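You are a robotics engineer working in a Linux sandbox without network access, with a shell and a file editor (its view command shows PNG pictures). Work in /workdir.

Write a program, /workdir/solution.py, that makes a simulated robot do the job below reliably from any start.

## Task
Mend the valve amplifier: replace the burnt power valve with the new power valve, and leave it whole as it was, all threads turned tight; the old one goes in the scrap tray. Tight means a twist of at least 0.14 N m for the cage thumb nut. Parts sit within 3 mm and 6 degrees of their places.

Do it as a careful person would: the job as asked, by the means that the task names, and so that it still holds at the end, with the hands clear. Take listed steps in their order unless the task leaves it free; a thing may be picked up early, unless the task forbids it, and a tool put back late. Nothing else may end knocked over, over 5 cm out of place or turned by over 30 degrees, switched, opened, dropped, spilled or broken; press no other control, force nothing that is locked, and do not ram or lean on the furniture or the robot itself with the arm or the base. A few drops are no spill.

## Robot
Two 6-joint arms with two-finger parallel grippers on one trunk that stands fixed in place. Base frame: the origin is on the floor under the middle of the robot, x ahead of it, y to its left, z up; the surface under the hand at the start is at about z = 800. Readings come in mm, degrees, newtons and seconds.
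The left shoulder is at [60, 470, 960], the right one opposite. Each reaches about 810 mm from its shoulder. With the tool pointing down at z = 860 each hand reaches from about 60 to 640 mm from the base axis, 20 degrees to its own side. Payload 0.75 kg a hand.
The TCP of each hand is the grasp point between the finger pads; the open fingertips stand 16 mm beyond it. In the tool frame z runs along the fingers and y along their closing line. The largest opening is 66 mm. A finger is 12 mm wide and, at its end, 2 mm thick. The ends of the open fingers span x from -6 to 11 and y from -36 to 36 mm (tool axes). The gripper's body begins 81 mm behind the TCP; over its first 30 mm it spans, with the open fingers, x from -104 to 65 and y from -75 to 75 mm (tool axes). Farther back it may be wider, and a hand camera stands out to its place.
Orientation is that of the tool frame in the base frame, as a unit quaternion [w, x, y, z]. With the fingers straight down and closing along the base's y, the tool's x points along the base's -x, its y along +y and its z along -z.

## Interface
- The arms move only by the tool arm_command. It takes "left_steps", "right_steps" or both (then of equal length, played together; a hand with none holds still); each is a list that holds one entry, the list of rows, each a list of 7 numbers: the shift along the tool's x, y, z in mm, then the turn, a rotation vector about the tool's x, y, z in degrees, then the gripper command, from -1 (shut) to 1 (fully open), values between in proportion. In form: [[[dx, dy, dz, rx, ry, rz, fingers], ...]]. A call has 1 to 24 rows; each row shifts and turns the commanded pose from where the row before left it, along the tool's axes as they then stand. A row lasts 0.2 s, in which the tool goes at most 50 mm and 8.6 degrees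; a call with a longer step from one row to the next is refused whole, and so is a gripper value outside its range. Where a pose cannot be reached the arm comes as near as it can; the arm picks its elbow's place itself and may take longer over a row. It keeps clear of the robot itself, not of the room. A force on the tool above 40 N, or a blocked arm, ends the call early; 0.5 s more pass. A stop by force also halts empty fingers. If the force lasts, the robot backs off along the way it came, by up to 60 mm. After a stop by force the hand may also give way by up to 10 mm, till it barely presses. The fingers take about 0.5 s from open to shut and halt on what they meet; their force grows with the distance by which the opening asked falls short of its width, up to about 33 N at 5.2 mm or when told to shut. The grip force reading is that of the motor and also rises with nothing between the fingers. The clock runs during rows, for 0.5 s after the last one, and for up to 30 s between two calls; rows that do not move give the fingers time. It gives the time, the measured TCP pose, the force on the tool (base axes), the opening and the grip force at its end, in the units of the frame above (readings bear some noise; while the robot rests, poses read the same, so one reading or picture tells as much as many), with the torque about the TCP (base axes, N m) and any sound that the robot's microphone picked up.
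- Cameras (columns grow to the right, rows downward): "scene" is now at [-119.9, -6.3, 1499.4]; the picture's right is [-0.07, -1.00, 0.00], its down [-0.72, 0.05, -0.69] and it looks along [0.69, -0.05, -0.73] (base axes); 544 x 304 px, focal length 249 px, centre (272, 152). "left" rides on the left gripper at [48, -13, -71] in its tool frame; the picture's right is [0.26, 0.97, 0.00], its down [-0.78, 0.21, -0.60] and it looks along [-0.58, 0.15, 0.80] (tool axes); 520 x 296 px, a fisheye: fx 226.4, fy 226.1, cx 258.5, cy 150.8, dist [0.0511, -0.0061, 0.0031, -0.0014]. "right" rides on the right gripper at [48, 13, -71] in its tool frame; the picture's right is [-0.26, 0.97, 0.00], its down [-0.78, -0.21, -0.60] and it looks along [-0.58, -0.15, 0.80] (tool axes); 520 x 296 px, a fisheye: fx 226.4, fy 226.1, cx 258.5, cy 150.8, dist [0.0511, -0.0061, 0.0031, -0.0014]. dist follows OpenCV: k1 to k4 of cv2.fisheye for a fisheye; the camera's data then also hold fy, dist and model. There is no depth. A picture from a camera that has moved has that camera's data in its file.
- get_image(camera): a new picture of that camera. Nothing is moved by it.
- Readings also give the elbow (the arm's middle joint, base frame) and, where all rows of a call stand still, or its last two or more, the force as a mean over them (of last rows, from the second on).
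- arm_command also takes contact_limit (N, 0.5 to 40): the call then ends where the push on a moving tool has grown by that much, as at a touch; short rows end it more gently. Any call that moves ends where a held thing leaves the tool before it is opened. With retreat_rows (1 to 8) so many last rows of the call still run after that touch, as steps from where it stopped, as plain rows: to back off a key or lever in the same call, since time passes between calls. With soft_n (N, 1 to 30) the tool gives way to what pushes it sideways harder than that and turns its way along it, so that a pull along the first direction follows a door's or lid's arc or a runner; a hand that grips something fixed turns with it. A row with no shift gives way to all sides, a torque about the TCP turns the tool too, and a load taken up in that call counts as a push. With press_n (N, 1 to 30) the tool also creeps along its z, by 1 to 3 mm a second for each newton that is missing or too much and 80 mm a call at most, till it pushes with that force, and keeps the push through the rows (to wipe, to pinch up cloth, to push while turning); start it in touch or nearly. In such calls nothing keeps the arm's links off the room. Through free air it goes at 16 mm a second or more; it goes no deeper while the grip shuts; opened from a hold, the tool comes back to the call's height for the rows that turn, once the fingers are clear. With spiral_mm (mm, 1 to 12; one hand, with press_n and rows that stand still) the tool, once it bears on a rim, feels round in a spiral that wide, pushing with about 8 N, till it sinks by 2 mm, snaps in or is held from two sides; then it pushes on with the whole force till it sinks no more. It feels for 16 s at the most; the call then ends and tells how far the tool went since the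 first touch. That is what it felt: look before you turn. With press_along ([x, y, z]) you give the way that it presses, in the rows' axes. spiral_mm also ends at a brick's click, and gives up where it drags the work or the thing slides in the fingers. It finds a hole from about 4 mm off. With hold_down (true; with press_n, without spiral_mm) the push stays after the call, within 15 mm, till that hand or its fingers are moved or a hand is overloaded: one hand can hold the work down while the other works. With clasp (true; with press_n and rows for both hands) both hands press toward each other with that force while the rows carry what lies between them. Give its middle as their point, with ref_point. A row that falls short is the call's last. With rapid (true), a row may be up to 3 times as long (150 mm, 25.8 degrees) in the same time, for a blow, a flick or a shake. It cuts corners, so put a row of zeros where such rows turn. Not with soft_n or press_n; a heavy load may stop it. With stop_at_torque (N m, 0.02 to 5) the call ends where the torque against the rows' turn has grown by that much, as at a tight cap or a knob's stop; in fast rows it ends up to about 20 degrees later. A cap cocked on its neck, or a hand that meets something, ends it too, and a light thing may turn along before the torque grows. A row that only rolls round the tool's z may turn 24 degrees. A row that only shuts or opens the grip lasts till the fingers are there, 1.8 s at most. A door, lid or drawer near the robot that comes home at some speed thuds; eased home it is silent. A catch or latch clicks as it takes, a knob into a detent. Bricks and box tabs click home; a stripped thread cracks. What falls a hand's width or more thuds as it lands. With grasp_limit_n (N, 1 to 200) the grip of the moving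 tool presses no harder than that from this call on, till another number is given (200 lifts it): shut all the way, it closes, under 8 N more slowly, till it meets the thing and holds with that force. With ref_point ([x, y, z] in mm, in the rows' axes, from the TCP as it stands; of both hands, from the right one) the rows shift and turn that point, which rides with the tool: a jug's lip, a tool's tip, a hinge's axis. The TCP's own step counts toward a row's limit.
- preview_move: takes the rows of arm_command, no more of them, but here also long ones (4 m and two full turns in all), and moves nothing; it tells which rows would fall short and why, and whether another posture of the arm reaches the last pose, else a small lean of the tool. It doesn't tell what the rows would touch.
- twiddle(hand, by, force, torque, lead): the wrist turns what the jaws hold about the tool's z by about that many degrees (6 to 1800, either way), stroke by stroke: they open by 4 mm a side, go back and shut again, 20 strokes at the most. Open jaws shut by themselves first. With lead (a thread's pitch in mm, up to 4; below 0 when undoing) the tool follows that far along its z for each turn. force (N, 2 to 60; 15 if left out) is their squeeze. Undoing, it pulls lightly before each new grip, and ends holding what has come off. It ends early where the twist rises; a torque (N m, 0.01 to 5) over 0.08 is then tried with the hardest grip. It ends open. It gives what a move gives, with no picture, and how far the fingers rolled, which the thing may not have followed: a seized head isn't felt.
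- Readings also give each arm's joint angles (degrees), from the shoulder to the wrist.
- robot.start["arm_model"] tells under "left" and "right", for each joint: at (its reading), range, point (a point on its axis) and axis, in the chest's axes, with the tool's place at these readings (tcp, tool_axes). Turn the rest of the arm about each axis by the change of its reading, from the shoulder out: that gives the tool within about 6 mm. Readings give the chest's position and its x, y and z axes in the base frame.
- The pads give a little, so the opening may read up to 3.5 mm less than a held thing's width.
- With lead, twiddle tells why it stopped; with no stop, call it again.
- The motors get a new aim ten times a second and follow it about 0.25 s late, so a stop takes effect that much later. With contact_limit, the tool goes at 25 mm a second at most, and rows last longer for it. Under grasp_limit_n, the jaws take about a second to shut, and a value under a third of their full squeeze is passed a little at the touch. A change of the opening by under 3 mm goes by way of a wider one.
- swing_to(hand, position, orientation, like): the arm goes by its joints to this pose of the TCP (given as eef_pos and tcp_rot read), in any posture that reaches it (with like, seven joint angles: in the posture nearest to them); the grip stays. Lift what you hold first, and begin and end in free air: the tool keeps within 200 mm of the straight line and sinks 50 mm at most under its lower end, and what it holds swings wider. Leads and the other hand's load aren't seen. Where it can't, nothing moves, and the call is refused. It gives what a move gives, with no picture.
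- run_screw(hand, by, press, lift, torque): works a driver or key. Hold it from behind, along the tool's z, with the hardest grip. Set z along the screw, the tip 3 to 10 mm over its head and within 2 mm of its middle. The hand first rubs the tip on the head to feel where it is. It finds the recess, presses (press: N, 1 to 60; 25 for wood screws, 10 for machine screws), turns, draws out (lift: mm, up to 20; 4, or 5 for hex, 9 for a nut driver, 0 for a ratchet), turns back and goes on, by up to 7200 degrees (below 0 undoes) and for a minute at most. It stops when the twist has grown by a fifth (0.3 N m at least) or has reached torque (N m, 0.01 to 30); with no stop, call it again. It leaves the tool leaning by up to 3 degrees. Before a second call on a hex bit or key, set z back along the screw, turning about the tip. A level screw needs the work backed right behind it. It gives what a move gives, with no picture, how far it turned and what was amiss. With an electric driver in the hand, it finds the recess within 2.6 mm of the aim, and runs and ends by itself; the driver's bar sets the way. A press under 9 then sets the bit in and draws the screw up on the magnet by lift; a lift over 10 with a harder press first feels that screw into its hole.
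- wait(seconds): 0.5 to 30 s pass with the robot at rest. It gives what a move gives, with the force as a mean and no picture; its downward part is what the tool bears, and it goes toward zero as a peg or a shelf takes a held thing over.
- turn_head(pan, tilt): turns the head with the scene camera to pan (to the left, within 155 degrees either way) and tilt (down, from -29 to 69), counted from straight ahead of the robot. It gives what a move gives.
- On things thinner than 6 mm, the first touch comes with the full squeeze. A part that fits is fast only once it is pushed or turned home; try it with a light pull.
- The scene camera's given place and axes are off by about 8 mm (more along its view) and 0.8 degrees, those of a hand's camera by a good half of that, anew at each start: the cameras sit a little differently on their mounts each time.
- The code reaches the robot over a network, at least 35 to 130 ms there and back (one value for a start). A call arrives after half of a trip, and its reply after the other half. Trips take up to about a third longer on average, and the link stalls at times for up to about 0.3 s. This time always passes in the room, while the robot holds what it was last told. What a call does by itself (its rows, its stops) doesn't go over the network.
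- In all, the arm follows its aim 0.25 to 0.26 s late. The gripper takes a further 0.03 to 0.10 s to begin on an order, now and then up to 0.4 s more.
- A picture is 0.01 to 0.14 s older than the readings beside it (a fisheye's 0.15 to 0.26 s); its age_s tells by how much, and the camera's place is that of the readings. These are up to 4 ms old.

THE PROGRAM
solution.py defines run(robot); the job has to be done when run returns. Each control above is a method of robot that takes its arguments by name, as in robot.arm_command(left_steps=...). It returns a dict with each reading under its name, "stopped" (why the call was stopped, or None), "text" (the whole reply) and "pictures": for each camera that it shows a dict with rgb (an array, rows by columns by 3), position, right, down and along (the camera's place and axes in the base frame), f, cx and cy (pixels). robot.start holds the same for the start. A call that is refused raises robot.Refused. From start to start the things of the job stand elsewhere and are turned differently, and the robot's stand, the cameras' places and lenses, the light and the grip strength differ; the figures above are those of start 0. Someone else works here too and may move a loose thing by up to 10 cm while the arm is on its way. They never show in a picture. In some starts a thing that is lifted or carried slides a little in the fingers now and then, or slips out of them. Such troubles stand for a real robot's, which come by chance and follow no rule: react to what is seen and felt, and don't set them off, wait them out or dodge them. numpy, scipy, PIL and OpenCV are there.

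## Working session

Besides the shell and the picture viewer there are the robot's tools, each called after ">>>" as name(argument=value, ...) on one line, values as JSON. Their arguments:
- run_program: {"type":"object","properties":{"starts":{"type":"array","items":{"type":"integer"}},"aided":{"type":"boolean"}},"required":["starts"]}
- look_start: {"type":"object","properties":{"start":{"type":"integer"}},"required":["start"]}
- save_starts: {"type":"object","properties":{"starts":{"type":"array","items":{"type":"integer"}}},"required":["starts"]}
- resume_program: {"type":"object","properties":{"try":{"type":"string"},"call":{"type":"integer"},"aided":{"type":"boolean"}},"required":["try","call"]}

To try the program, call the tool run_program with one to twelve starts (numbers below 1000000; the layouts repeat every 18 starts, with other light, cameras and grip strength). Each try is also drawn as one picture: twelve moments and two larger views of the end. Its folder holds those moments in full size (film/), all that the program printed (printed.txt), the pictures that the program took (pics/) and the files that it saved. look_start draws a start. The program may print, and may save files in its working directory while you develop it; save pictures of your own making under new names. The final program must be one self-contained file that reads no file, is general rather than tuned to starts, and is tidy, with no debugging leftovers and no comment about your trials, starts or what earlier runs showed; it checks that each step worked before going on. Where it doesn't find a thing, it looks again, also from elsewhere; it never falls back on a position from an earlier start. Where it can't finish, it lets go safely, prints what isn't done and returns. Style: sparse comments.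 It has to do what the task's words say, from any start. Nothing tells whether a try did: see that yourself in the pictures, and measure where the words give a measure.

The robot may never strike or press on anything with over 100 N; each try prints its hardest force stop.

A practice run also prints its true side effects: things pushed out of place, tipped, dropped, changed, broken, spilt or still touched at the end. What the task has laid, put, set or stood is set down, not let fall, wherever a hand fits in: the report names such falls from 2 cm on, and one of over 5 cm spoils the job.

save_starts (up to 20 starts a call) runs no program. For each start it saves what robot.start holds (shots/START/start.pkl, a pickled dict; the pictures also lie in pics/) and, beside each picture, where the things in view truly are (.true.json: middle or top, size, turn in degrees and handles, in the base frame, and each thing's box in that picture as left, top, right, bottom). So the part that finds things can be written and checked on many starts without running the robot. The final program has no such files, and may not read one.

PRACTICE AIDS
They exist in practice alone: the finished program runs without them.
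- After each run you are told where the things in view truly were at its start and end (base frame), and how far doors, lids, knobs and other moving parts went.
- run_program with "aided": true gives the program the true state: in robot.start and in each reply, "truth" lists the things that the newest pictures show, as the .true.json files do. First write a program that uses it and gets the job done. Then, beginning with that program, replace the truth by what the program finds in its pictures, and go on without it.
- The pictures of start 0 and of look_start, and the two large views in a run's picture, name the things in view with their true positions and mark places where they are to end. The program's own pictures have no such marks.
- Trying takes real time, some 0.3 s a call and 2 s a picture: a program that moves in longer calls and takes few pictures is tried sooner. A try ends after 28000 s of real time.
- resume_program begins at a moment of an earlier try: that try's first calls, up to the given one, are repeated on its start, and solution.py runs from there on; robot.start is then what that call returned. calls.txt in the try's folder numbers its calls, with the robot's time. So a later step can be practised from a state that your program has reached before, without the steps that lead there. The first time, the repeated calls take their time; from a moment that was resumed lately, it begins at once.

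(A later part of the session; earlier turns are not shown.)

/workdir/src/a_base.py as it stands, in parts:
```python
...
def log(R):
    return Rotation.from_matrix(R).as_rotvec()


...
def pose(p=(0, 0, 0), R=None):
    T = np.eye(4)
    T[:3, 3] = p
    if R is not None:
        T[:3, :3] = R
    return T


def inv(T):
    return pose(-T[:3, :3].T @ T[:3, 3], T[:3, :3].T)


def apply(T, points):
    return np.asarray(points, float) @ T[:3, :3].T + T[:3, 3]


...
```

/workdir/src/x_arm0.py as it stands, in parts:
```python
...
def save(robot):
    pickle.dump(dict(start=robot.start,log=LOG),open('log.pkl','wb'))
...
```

```bash
cd /workdir; grep -A1 'down\|STOP' runs/005_start0/printed.txt | grep -v '^--' | cut -c1-200 | head -24; python3 - <<'E'
import pickle,numpy as np
np.set_printoptions(precision=2,suppress=True,linewidth=200)
for s in (0,14):
  L=pickle.load(open(f'runs/005_start{s}/log.pkl','rb'))['log']
  for sd in ('left','right'):
    for j in range(6):
        m=[e for e in L if e['kind']=='move' and e['side']==sd and e['tag'].startswith('j%d '%j)]
        if s==0 and sd=='left' and j<2: print('   cmd',np.array([e['qc'][j]-m[-1]['qc'][j] for e in m]))
        print(s,sd,j,np.array([e['q'][j]-e['qc'][j] for e in m]))
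E
```

```text
l down [327.1 278.  855.1] err [ 2.1 -2.   5.1] dq [-0.17 -0.68 -0.3   0.52  0.15 -0.5 ] F [0.16 0.09 1.26] [0.05, 0.1, -0.01] 0.0
l down [326.8 278.2 847.1] err [ 1.8 -1.8  5.1] dq [-0.16 -0.76 -0.2   0.53  0.12 -0.52] F [ 0.26 -0.25  1.7 ] [0.06, 0.06, 0.0] 0.0
l down [327.8 277.4 839.6] err [ 2.8 -2.6  5.6] dq [-0.17 -0.74 -0.36  0.58  0.1  -0.57] F [ 0.22 -0.46  1.41] [0.09, 0.08, -0.02] 0.0
l down [327.2 278.  831.3] err [ 2.2 -2.   5.3] dq [-0.18 -0.77 -0.25  0.56  0.18 -0.69] F [ 0.39 -0.57  1.37] [0.09, 0.06, 0.01] 0.0
l down [328.  277.4 825.1] err [ 3.  -2.6  7.1] dq [-0.19 -0.99 -0.4   0.61  0.39 -0.63] F [-0.46  1.6  10.2 ] [0.07, 0.1, -0.02] 0.0
l down [328.3 277.4 824.8] err [ 3.3 -2.6 14.8] dq [-0.19 -2.26 -0.54  0.56  1.55 -0.6 ] F [-8.76  7.44 36.14] [0.23, 0.26, -0.01] 0.0
STOP stopped in row 2 (left hand): the force on the tool passed its limit at 57 N (the readings are from after the stop); the commanded pose is now the measured one []
l down [328.1 275.7 825.2] err [0. 0. 0.] dq [0. 0. 0. 0. 0. 0.] F [-0.6  0.9 -0.7] [-0.11, -0.06, 0.0] 0.0
STOP stopped in row 3 (left hand): the force on the tool passed its limit at 56 N (the readings are from after the stop); the commanded pose is now the measured one []
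l down [328.7 276.2 825.4] err [0. 0. 0.] dq [0. 0. 0. 0. 0. 0.] F [-0.6  0.8  4.7] [0.02, 0.05, -0.03] 0.2
STOP stopped in row 3 (left hand): the force on the tool passed its limit at 47 N (the readings are from after the stop); the commanded pose is now the measured one []
l down [328.4 276.4 825.6] err [0. 0. 0.] dq [0. 0. 0. 0. 0. 0.] F [0.2 0.9 6.3] [-0.01, 0.04, 0.03] 0.2
STOP stopped in row 3 (left hand): the force on the tool passed its limit at 46 N (the readings are from after the stop); the commanded pose is now the measured one []
l down [328.3 276.4 825.7] err [0. 0. 0.] dq [0. 0. 0. 0. 0. 0.] F [-0.2  0.2  6.4] [-0.04, 0.03, 0.04] 0.2
STOP stopped in row 3 (left hand): the force on the tool passed its limit at 46 N (the readings are from after the stop); the commanded pose is now the measured one []
l up [327.9 276.8 825.8] err [0. 0. 0.] dq [0. 0. 0. 0. 0. 0.] F [-1.6  0.4  6.3] [-0.04, 0.02, 0.01] 0.2
STOP stopped in row 3 (left hand): the force on the tool passed its limit at 47 N (the readings are from after the stop); the commanded pose is now the measured one []
l up [327.7 276.9 826. ] err [0. 0. 0.] dq [0. 0. 0. 0. 0. 0.] F [-0.4  0.6  4.8] [0.01, 0.03, 0.02] 0.2
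STOP stopped in row 3 (left hand): the force on the tool passed its limit at 52 N (the readings are from after the stop); the commanded pose is now the measured one []
l up [327.4 277.  826.3] err [0. 0. 0.] dq [0. 0. 0. 0. 0. 0.] F [-9.81  8.03 36.28] [-0.05, 0.05, -0.02] 0.2
   cmd [ 0.7   1.4   2.1   1.75  1.4   1.05  0.7   0.   -0.7  -0.35  0.  ]
0 left 0 [-0.38 -0.26 -0.28  0.03  0.01  0.05  0.02  0.05 -0.02 -0.32 -0.2 ]
   cmd [-0.7  -1.4  -2.1  -1.75 -1.4  -1.05 -0.7   0.    0.7   0.35  0.  ]
0 left 1 [ 0.23  0.89  1.41  0.97  0.58  0.21 -0.1  -0.83 -0.87 -0.49 -0.14]
0 left 2 [ 0.93  0.7   0.69  0.32  0.02  0.07 -0.2  -0.   -0.17  0.19  0.45]
0 left 3 [-0.26 -0.21  0.01  0.27  0.2   0.13  0.06  0.25  0.27 -0.23 -0.16]
0 left 4 [-0.36 -0.51 -0.43 -0.11  0.3   0.1  -0.14  0.32  0.09 -0.03 -0.4 ]
0 left 5 [-0.13 -0.48 -0.24  0.03  0.32  0.46  0.42  0.48  0.22 -0.06 -0.49]
0 right 0 [-0.32 -0.19 -0.32  0.07 -0.09  0.02  0.07 -0.05  0.07 -0.29 -0.44]
0 right 1 [ 0.31  0.86  1.37  0.84  0.46  0.25 -0.09 -1.06 -1.64 -0.68 -0.42]
0 right 2 [1.41 0.98 1.01 1.1  0.64 1.7  1.6  1.94 1.14 2.27 0.93]
0 right 3 [ 0.25  0.01 -0.1   0.34  0.35  0.75  0.72  0.76  0.63  0.2   0.09]
0 right 4 [-0.83 -1.42 -1.8  -0.53 -0.03 -1.14 -0.39 -0.6   0.02 -1.06 -1.21]
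0 right 5 [-0.05 -0.15 -0.35  0.16  0.24  0.36  0.05  0.13  0.11  0.08  0.03]
14 left 0 [-0.14 -0.08 -0.17  0.01  0.23  0.13  0.19  0.22  0.12 -0.11 -0.17]
14 left 1 [ 0.31  1.01  1.44  1.    0.65  0.3  -0.05 -0.69 -0.9  -0.47 -0.11]
14 left 2 [ 0.32  0.14  0.03  0.15 -0.2  -0.23  0.03 -0.2  -0.46 -0.12  0.21]
14 left 3 [-0.25 -0.03 -0.23  0.11  0.27 -0.03  0.47  0.25  0.43 -0.07 -0.14]
14 left 4 [-0.21 -0.2  -0.14  0.37  0.61  0.56  0.35  0.18 -0.02 -0.36 -0.33]
14 left 5 [-0.2  -0.62 -0.4   0.12  0.39  0.18  0.24  0.45  0.18 -0.21 -0.48]
14 right 0 [-0.13 -0.02  0.14  0.49  0.49  0.55  0.54  0.49  0.49  0.14  0.01]
14 right 1 [ 0.74  1.46  2.14  1.75  1.47  1.07  0.72 -0.04 -0.02  0.38  0.88]
14 right 2 [-0.78 -1.07 -0.39 -0.83 -1.13 -1.22 -1.39 -1.14 -1.47 -1.11 -1.24]
14 right 3 [-0.27 -0.34 -0.13 -0.14  0.04 -0.03  0.21 -0.1   0.07 -0.5  -0.42]
14 right 4 [ 0.22  0.27  0.41  0.97  0.99  0.84  0.74  0.73  1.3   0.44 -0.04]
14 right 5 [ 0.38  0.05 -0.23  0.35  0.47  0.66  0.67  0.51  0.86  0.36 -0.05]
```

```bash
cd /workdir; cat > dev.py <<'E'
import pickle,numpy as np,cv2
from PIL import Image
np.set_printoptions(precision=2,suppress=True,linewidth=200)
def load(run):
    return pickle.load(open(f'/workdir/runs/{run}/log.pkl','rb'))
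def pics(run,tag=None,side=None):
    return [e for e in load(run)['log'] if e['kind']=='pic' and (tag is None or e['tag'].startswith(tag)) and (side is None or e['cam']==side)]
def sheet(ims,out,cols=2,s=1.0,labels=None):
    ims=[cv2.resize(i,None,fx=s,fy=s,interpolation=cv2.INTER_CUBIC) if s!=1 else i.copy() for i in ims]
    h,w=max(i.shape[0] for i in ims),max(i.shape[1] for i in ims)
    W=np.zeros((h*((len(ims)+cols-1)//cols),w*cols,3),np.uint8)
    for k,i in enumerate(ims):
        i=np.ascontiguousarray(i if i.ndim==3 else np.dstack([i]*3))
        cv2.putText(i,str(labels[k] if labels else k),(3,14),0,0.45,(0,255,255),1)
        W[(k//cols)*h:(k//cols)*h+i.shape[0],(k%cols)*w:(k%cols)*w+i.shape[1]]=i
    Image.fromarray(W).save('/workdir/tmp/'+out)
E
python3 - <<'E'
from dev import *
P=pics('005_start14','amp'); print(len(P))
Q=pics('005_start14','sheet')+pics('005_start14','press')+pics('005_start14','finger')
sheet([P[i]['pic']['rgb'] for i in (1,3,6,9,10,12,16)]+[Q[i]['pic']['rgb'] for i in (0,1)],'a.png',3,1.25)
E
```

```text
26
```

View /workdir/tmp/a.png

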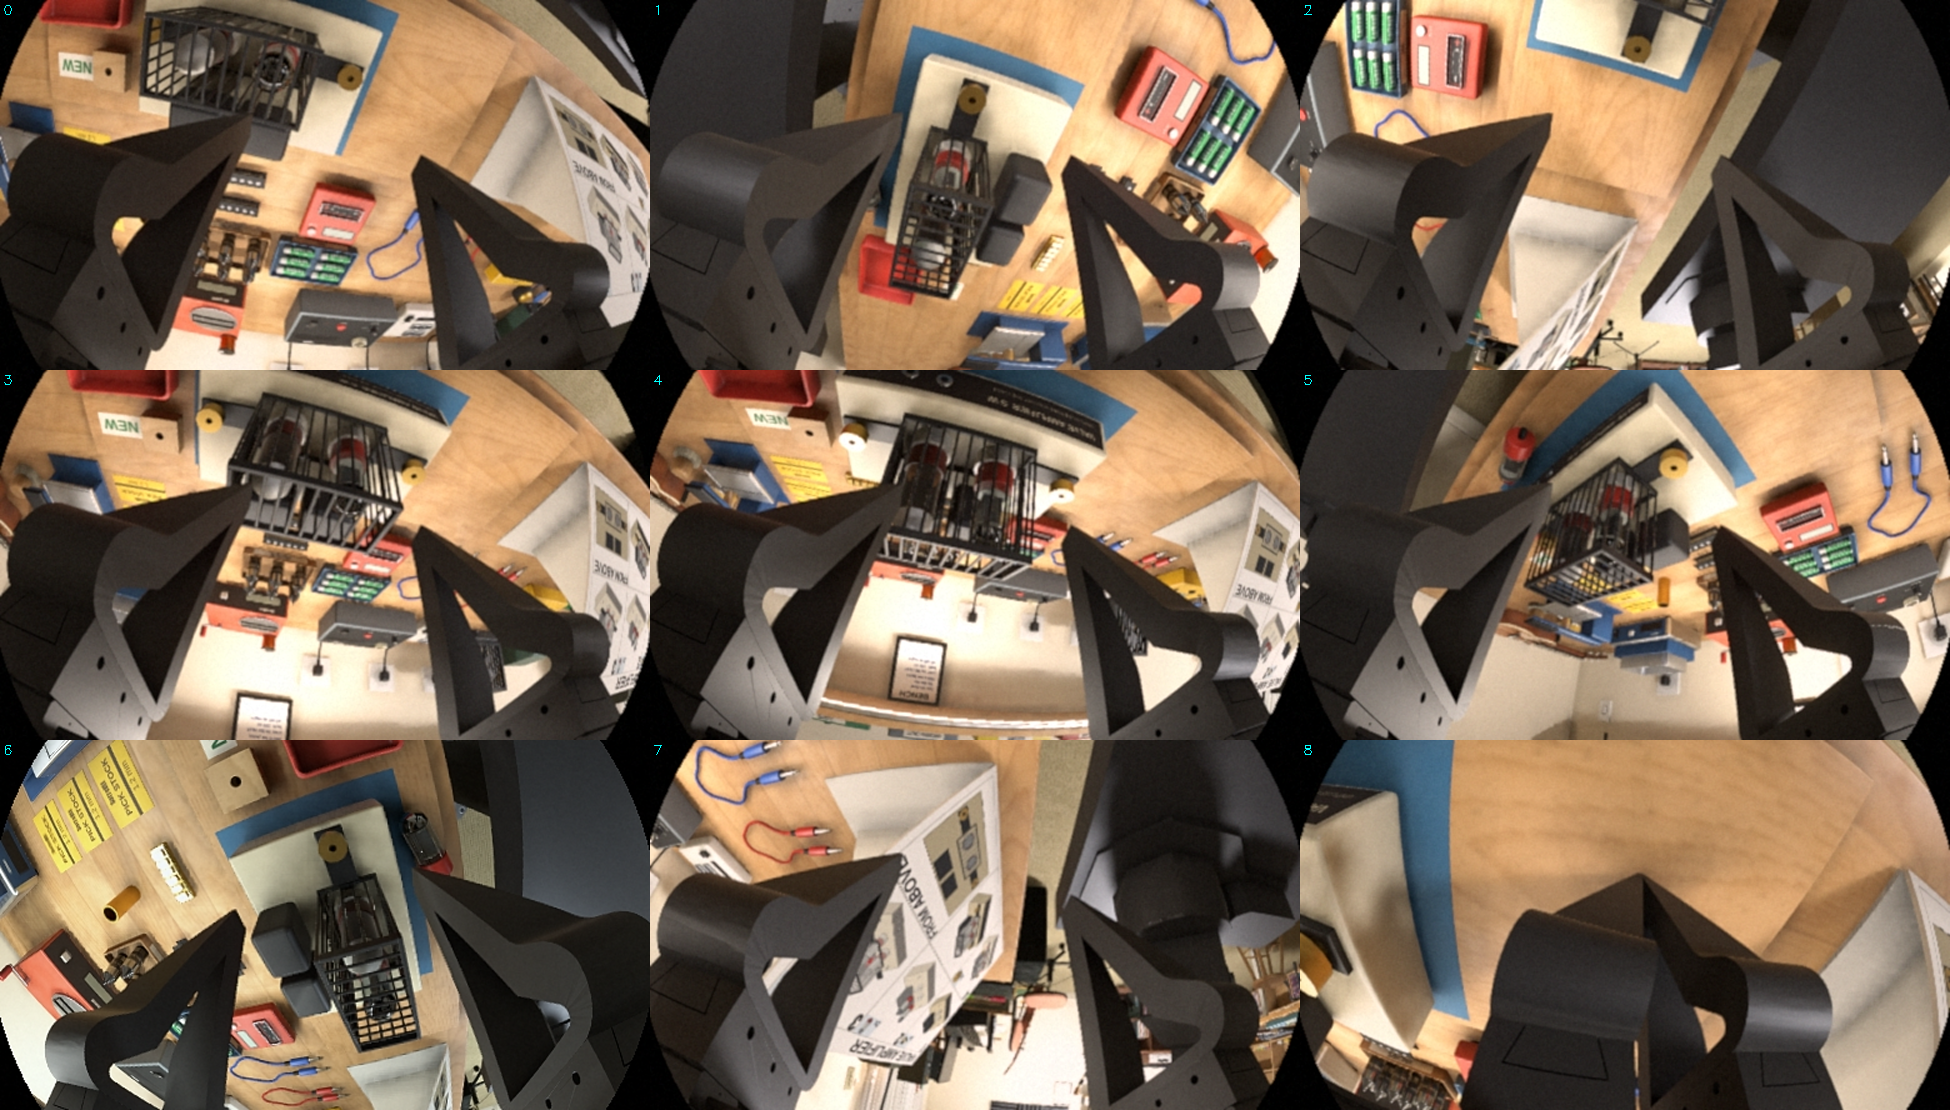

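```bash
cd /workdir; cat > src/b_cam.py <<'E'


class View:
    """A picture with its lens; T is the camera's pose (x right, y down, z along)."""

    def __init__(self, picture):
        self.rgb = picture["rgb"].astype(np.float32)
        self.f = np.array([picture["f"], picture.get("fy", picture["f"])])
        self.c = np.array([picture["cx"], picture["cy"]])
        self.dist = np.array(picture["dist"]) if picture.get("model") == "fisheye" else None
        axes = np.array([picture["right"], picture["down"], picture["along"]]).T
        self.T = pose(picture["position"], Rotation.from_matrix(axes).as_matrix())
        self.size = np.array(self.rgb.shape[1::-1])

    def bend(self, theta):
        t = theta * theta
        k = self.dist
        return theta * (1 + t * (k[0] + t * (k[1] + t * (k[2] + t * k[3]))))

    def lens(self, P):
        if self.dist is None:
            return P[..., :2] / np.maximum(P[..., 2:], 1e-6) * self.f + self.c
        r = np.hypot(P[..., 0], P[..., 1]) + 1e-9
        theta = np.arctan2(r, P[..., 2])
        scale = (self.bend(np.minimum(theta, 1.4)) + np.maximum(theta - 1.4, 0)) / r
        return P[..., :2] * scale[..., None] * self.f + self.c

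    def project(self, points):
        return self.lens(apply(inv(self.T), points))

    def rays(self, pixels):
        m = (np.asarray(pixels, float) - self.c) / self.f
        r = np.linalg.norm(m, axis=-1, keepdims=True) + 1e-9
        if self.dist is None:
            theta = np.arctan(r)
        else:
            grid = np.linspace(0, 1.45, 400)
            theta = np.interp(r, self.bend(grid), grid)
        return np.concatenate([m / r * np.sin(theta), np.cos(theta)], -1) @ self.T[:3, :3].T

    def on_plane(self, pixels, z):
        d = self.rays(pixels)
        return self.T[:3, 3] + d * ((z - self.T[2, 3]) / np.minimum(d[..., 2:], -1e-3))
E
python3 - <<'E'
from dev import *
exec(open('src/a_base.py').read()+open('src/b_cam.py').read())
# top-down rectified scene views, averaged alignment by truth
import json
out=[]
for s in (7,14,8,15):
    st=pickle.load(open(f'shots/{s}/start.pkl','rb')); v=View(st['scene'])
    c=[t for t in json.load(open(f'shots/{s}/pics/000_scene.true.json'))['things'] if t['name']=='valve cage'][0]['centre']
    X,Y=np.meshgrid(np.arange(150,-150,-0.5),np.arange(200,-280,-0.5),indexing='ij')
    uv=v.project(np.dstack([X+c[0],Y+c[1],X*0+809])).astype(np.float32)
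    im=cv2.remap(v.rgb,uv[...,0],uv[...,1],cv2.INTER_CUBIC).clip(0,255).astype(np.uint8)
    b=(im[...,2].astype(int)-im[...,0]>25); l,n=ndimage.label(cv2.dilate(b.astype(np.uint8),np.ones((5,5)))); k=np.bincount(l[l>0]).argmax(); m=(l==k)&b
    print(s,X[m].min(),X[m].max(),Y[m].min(),Y[m].max(),v.f)
    out.append(im)
sheet(out[:2],'a.png',2,0.9)
for s in range(18):
    st=pickle.load(open(f'shots/{s}/start.pkl','rb')); print(s,[(st[c]['f'],st[c]['cx'],st[c]['cy']) for c in ('scene','left','right')],st['left']['dist'],st['scene']['position'],st['scene'].get('dist'))
E
```

```text
Traceback (most recent call last):
  File "<stdin>", line 7, in <module>
KeyError: 'scene'
```

View /workdir/tmp/a.png

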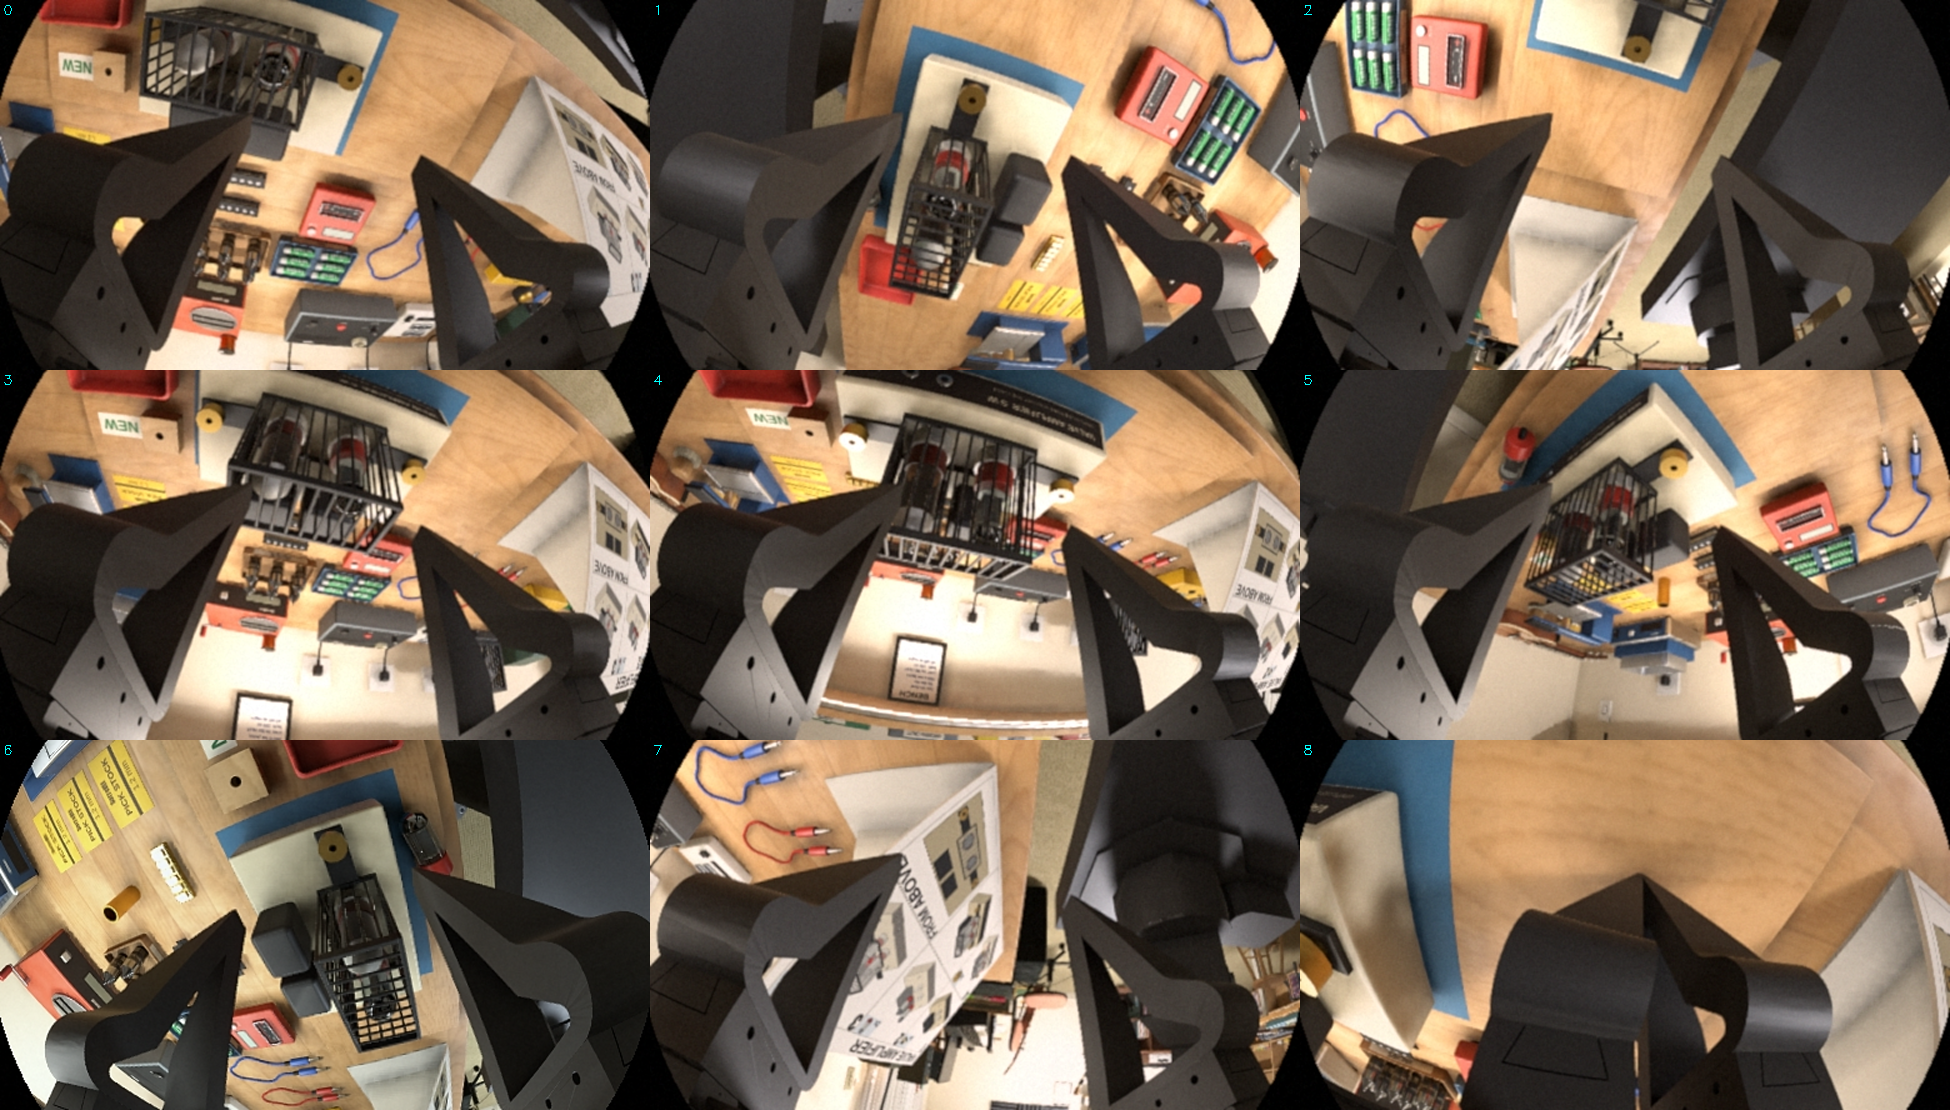

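```bash
cd /workdir; python3 - <<'E'
from dev import *
exec(open('src/a_base.py').read()+open('src/b_cam.py').read())
import json
for s in range(18):
    st=pickle.load(open(f'shots/{s}/start.pkl','rb'))['pictures']; v=View(st['scene'])
    c=[t for t in json.load(open(f'shots/{s}/pics/000_scene.true.json'))['things'] if t['name']=='valve cage'][0]['centre']
    X,Y=np.meshgrid(np.arange(150,-150,-0.5),np.arange(200,-280,-0.5),indexing='ij')
    uv=v.project(np.dstack([X+c[0],Y+c[1],X*0+809])).astype(np.float32)
    im=cv2.remap(v.rgb,uv[...,0],uv[...,1],cv2.INTER_CUBIC).clip(0,255).astype(np.uint8)
    b=(im[...,2].astype(int)-im[...,0]>25); l,n=ndimage.label(cv2.dilate(b.astype(np.uint8),np.ones((5,5)))); k=np.bincount(l[l>0]).argmax(); m=(l==k)&b
    print(s,X[m].min(),X[m].max(),Y[m].min(),Y[m].max(),[(st[c]['f'],st[c]['cx'],st[c]['cy']) for c in ('scene','left','right')],st['left']['dist'],st['scene']['position'])
E
```

```text
0 -54.5 -14.5 -122.0 117.0 [(249.0, 272.0, 152.0), (226.4, 258.5, 150.8), (226.4, 258.5, 150.8)] [ 0.05 -0.01  0.   -0.  ] [-119.9   -6.3 1499.4]
1 -47.5 -33.0 -103.0 39.5 [(226.7, 272.0, 152.0), (226.4, 258.5, 150.8), (226.4, 258.5, 150.8)] [ 0.05 -0.01  0.   -0.  ] [-126.4   -3.1 1490.1]
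2 -69.5 -14.5 -110.0 128.0 [(189.4, 272.0, 152.0), (226.4, 258.5, 150.8), (226.4, 258.5, 150.8)] [ 0.05 -0.01  0.   -0.  ] [-142.6   -6.9 1474.2]
3 -61.0 -23.5 -73.0 126.0 [(187.7, 272.0, 152.0), (226.4, 258.5, 150.8), (226.4, 258.5, 150.8)] [ 0.05 -0.01  0.   -0.  ] [-115.4   17.4 1510.1]
4 -63.0 -47.0 7.0 110.5 [(234.2, 272.0, 152.0), (226.4, 258.5, 150.8), (226.4, 258.5, 150.8)] [ 0.05 -0.01  0.   -0.  ] [-118.    21.2 1498.3]
5 -59.0 106.5 23.5 127.0 [(252.6, 272.0, 152.0), (226.4, 258.5, 150.8), (226.4, 258.5, 150.8)] [ 0.05 -0.01  0.   -0.  ] [-127.8  -12.  1489.4]
6 -51.0 -10.0 -121.0 125.5 [(212.0, 272.0, 152.0), (226.4, 258.5, 150.8), (226.4, 258.5, 150.8)] [ 0.05 -0.01  0.   -0.  ] [-132.4  -17.7 1485.4]
7 -74.5 -30.0 -129.0 111.5 [(187.4, 272.0, 152.0), (226.4, 258.5, 150.8), (226.4, 258.5, 150.8)] [ 0.05 -0.01  0.   -0.  ] [-127.7   14.  1489.9]
8 -73.5 -24.0 -116.0 127.0 [(227.7, 272.0, 152.0), (226.4, 258.5, 150.8), (226.4, 258.5, 150.8)] [ 0.05 -0.01  0.   -0.  ] [-132.9   12.1 1483.7]
9 -67.5 -37.5 -117.5 124.0 [(198.8, 272.0, 152.0), (226.4, 258.5, 150.8), (226.4, 258.5, 150.8)] [ 0.05 -0.01  0.   -0.  ] [-128.2   15.7 1489.7]
10 -69.5 96.5 -122.5 124.0 [(209.2, 272.0, 152.0), (226.4, 258.5, 150.8), (226.4, 258.5, 150.8)] [ 0.05 -0.01  0.   -0.  ] [-125.5   15.4 1493.1]
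11 -68.0 98.0 18.0 118.0 [(213.2, 272.0, 152.0), (226.4, 258.5, 150.8), (226.4, 258.5, 150.8)] [ 0.05 -0.01  0.   -0.  ] [-122.5   29.  1502.6]
12 -53.5 -25.5 -84.0 112.0 [(242.2, 272.0, 152.0), (226.4, 258.5, 150.8), (226.4, 258.5, 150.8)] [ 0.05 -0.01  0.   -0.  ] [-114.6  -13.  1510.1]
13 -55.0 -12.5 -111.0 135.5 [(191.8, 272.0, 152.0), (226.4, 258.5, 150.8), (226.4, 258.5, 150.8)] [ 0.05 -0.01  0.   -0.  ] [-139.8   13.5 1477.4]
14 -61.5 106.0 37.5 125.5 [(252.8, 272.0, 152.0), (226.4, 258.5, 150.8), (226.4, 258.5, 150.8)] [ 0.05 -0.01  0.   -0.  ] [-122.3  -16.5 1497.7]
15 -69.0 91.5 -90.0 111.5 [(199.7, 272.0, 152.0), (226.4, 258.5, 150.8), (226.4, 258.5, 150.8)] [ 0.05 -0.01  0.   -0.  ] [-135.4   14.3 1481.6]
16 -57.0 107.0 -99.5 139.5 [(234.9, 272.0, 152.0), (226.4, 258.5, 150.8), (226.4, 258.5, 150.8)] [ 0.05 -0.01  0.   -0.  ] [-134.1    3.1 1481.6]
17 -83.5 78.0 -3.0 122.5 [(252.3, 272.0, 152.0), (226.4, 258.5, 150.8), (226.4, 258.5, 150.8)] [ 0.05 -0.01  0.   -0.  ] [-125.3  -37.2 1503.5]
```

```bash
cd /workdir; cat >> dev.py <<'E'
def grid(im,s,box=None,step=20,gamma=1.0):
    l,t,r,b=box or (0,0,im.shape[1],im.shape[0])
    im=(255*(np.asarray(im,float)/255)**gamma).astype(np.uint8)
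    o=cv2.resize(im[t:b,l:r],None,fx=s,fy=s,interpolation=cv2.INTER_CUBIC)
    for x in range(-(-l//step)*step,r,step):
        cv2.putText(o,str(x),(int((x-l+.5)*s)-10,o.shape[0]-4),0,0.35,(0,255,255),1)
        for y in range(-(-t//step)*step,b,step): cv2.circle(o,(int((x-l+.5)*s),int((y-t+.5)*s)),1,(0,255,255),-1)
    for y in range(-(-t//step)*step,b,step): cv2.putText(o,str(y),(2,int((y-t+.5)*s)+4),0,0.35,(0,255,255),1)
    return o
E
python3 - <<'E'
from dev import *
Q=pics('005_start14','finger','left'); print([q['opening'] for q in Q])
sheet([grid(Q[i]['pic']['rgb'],3,gamma=0.55) for i in (5,2)],'a.png',1)
E
```

```text
[52.9, 40.0, 25.9, 13.0, 0.0, 66.1]
```

View /workdir/tmp/a.png

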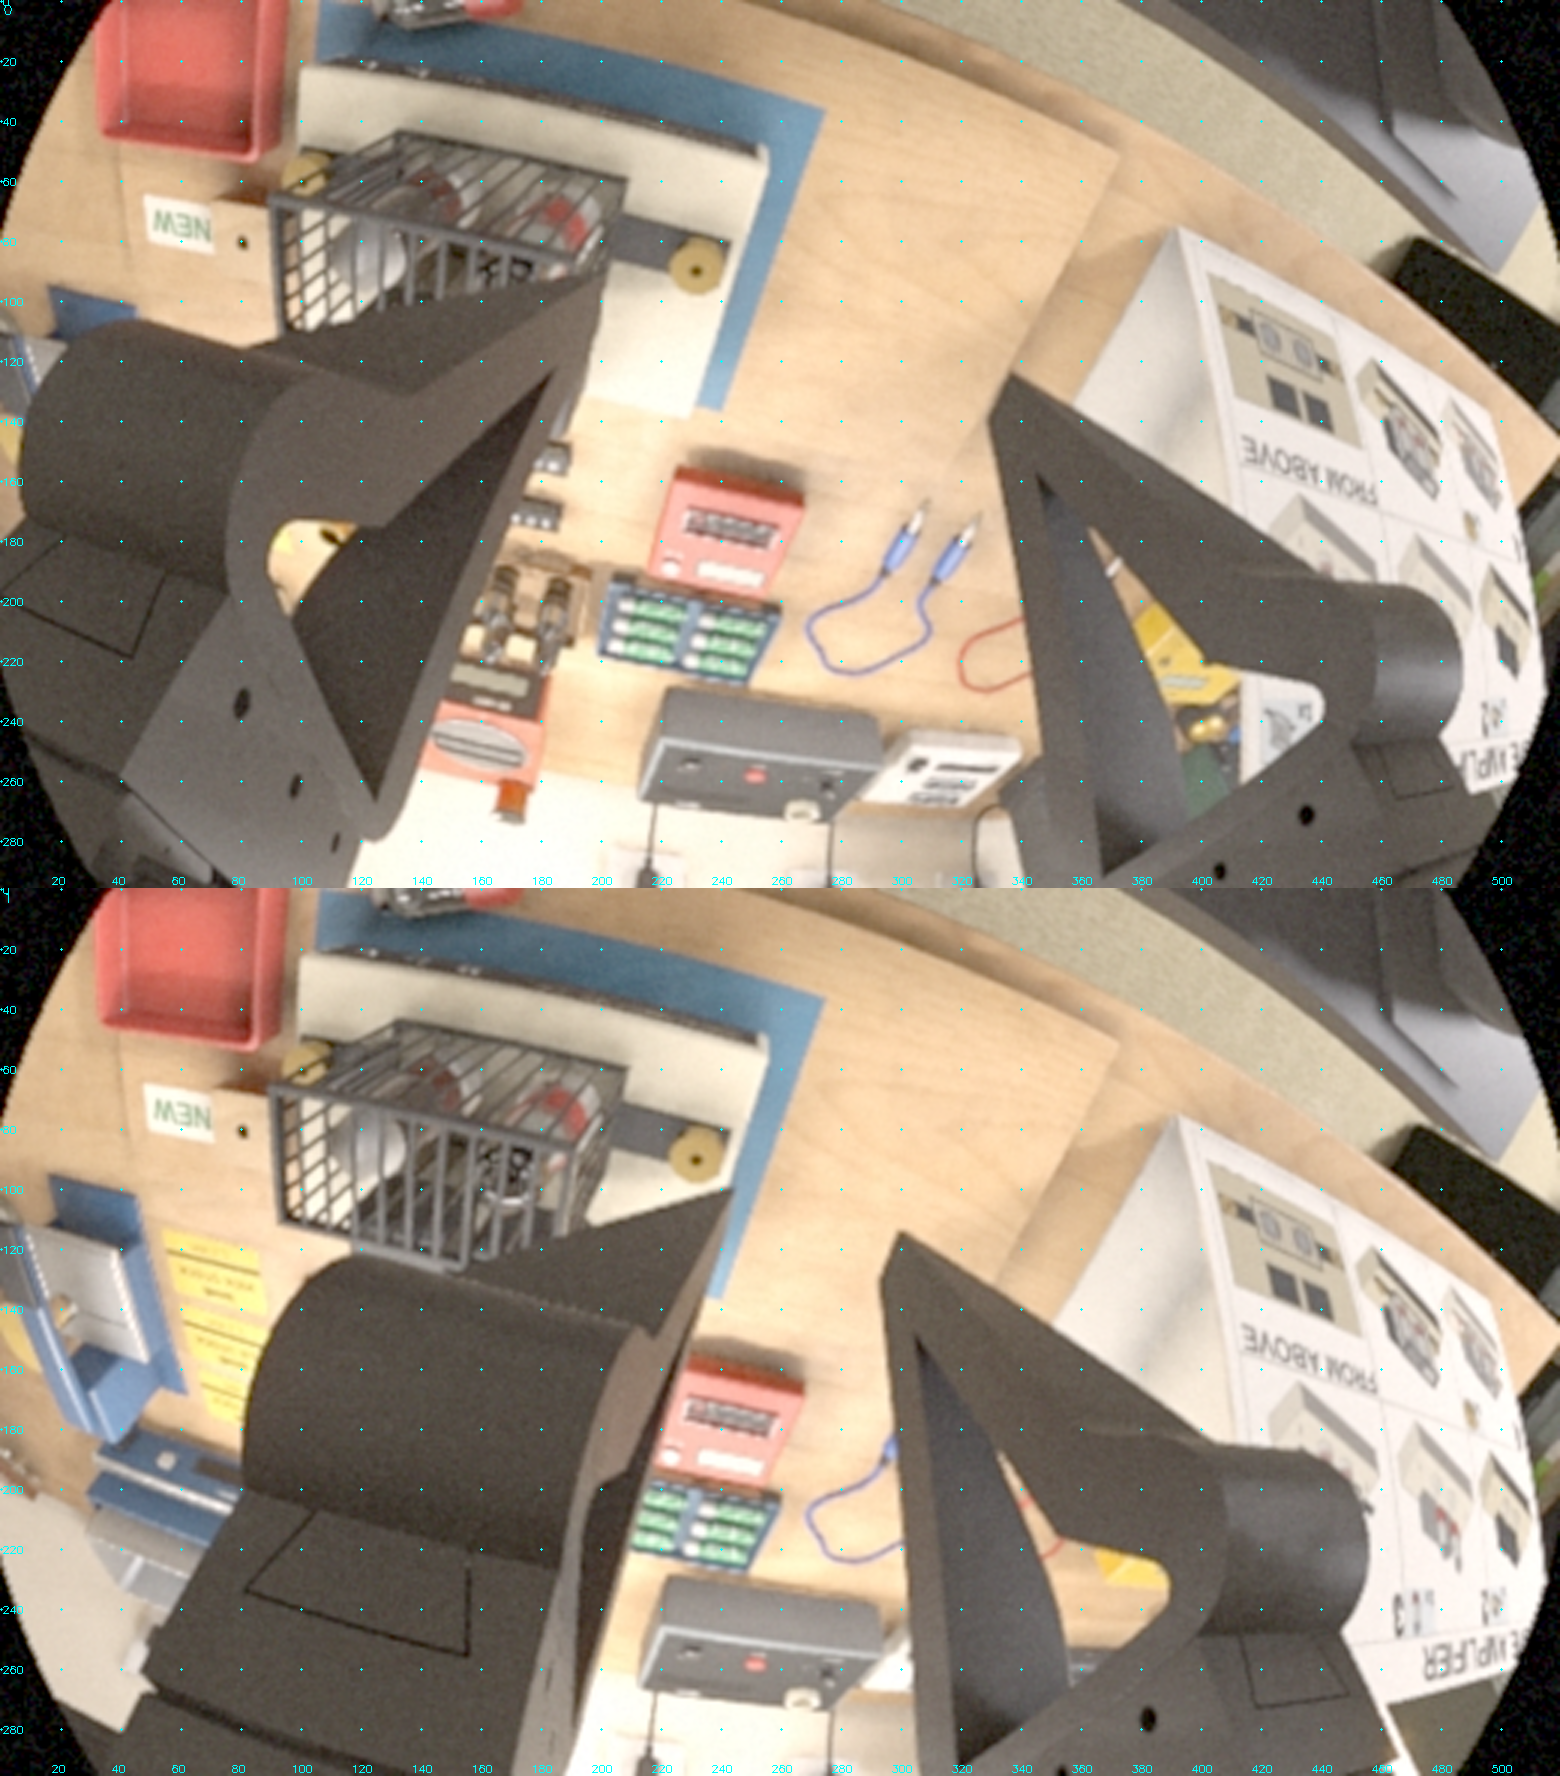

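```bash
cd /workdir; python3 - <<'E'
from dev import *
exec(open('src/a_base.py').read()+open('src/b_cam.py').read())
Q=pics('005_start14','finger','left')
e=Q[5]; v=View(e['pic']); M=inv(e['T'])@v.T; print(M); v.T=M
def tri(a,b,sg):
    o=M[:3,3]; A=np.zeros((3,3));B=np.zeros(3)
    for px,w in ((a,66.1),(b,25.9)):
        d=v.rays(np.array(px,float)); oo=o-[0,sg*w/2,0]; P=np.eye(3)-np.outer(d,d); A+=P;B+=P@oo
    return np.linalg.solve(A,B)
for n,a,b,sg in (('Ltip',(201,91),(244,99),-1),('Rtip',(335,123),(300,114),1),('Rtip2',(329,140),(293,131),1),('Rapex',(346,158),(305,148),1),('hole',(435,271),(382,276),1),('hole2',(406,289),(354,294),1),('Lpatch',(44,219),(156,255),-1),('Rbulge in',(451,247),(401,247),1),('Rbulge out',(480,246),(444,248),1),('Lnotch',(137,131),(217,149),-1)):
    print(n,tri(a,b,sg))
# rays on the inner face, camera shifted by the guess
off=-(tri((201,91),(244,99),-1)+tri((335,123),(300,114),1))/2
print(off)
E
```

```text
[[  0.26  -0.78  -0.58  47.45]
 [  0.97   0.2    0.15 -13.66]
 [  0.    -0.6    0.8  -71.08]
 [  0.     0.     0.     1.  ]]
Ltip [ 4.97  3.53 25.01]
Rtip [ 2.59  6.87 30.12]
Rtip2 [-4.47  4.64 23.51]
Rapex [-0.27  5.84  3.89]
hole [  9.34  11.49 -54.67]
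hole2 [ -3.49  12.54 -54.07]
Lpatch [ 15.68  -7.51 -57.15]
Rbulge in [ 16.52  12.41 -51.58]
Rbulge out [ 18.5   25.05 -53.33]
Lnotch [ 14.94  -2.22 -28.42]
[ -3.78  -5.2  -27.56]
```

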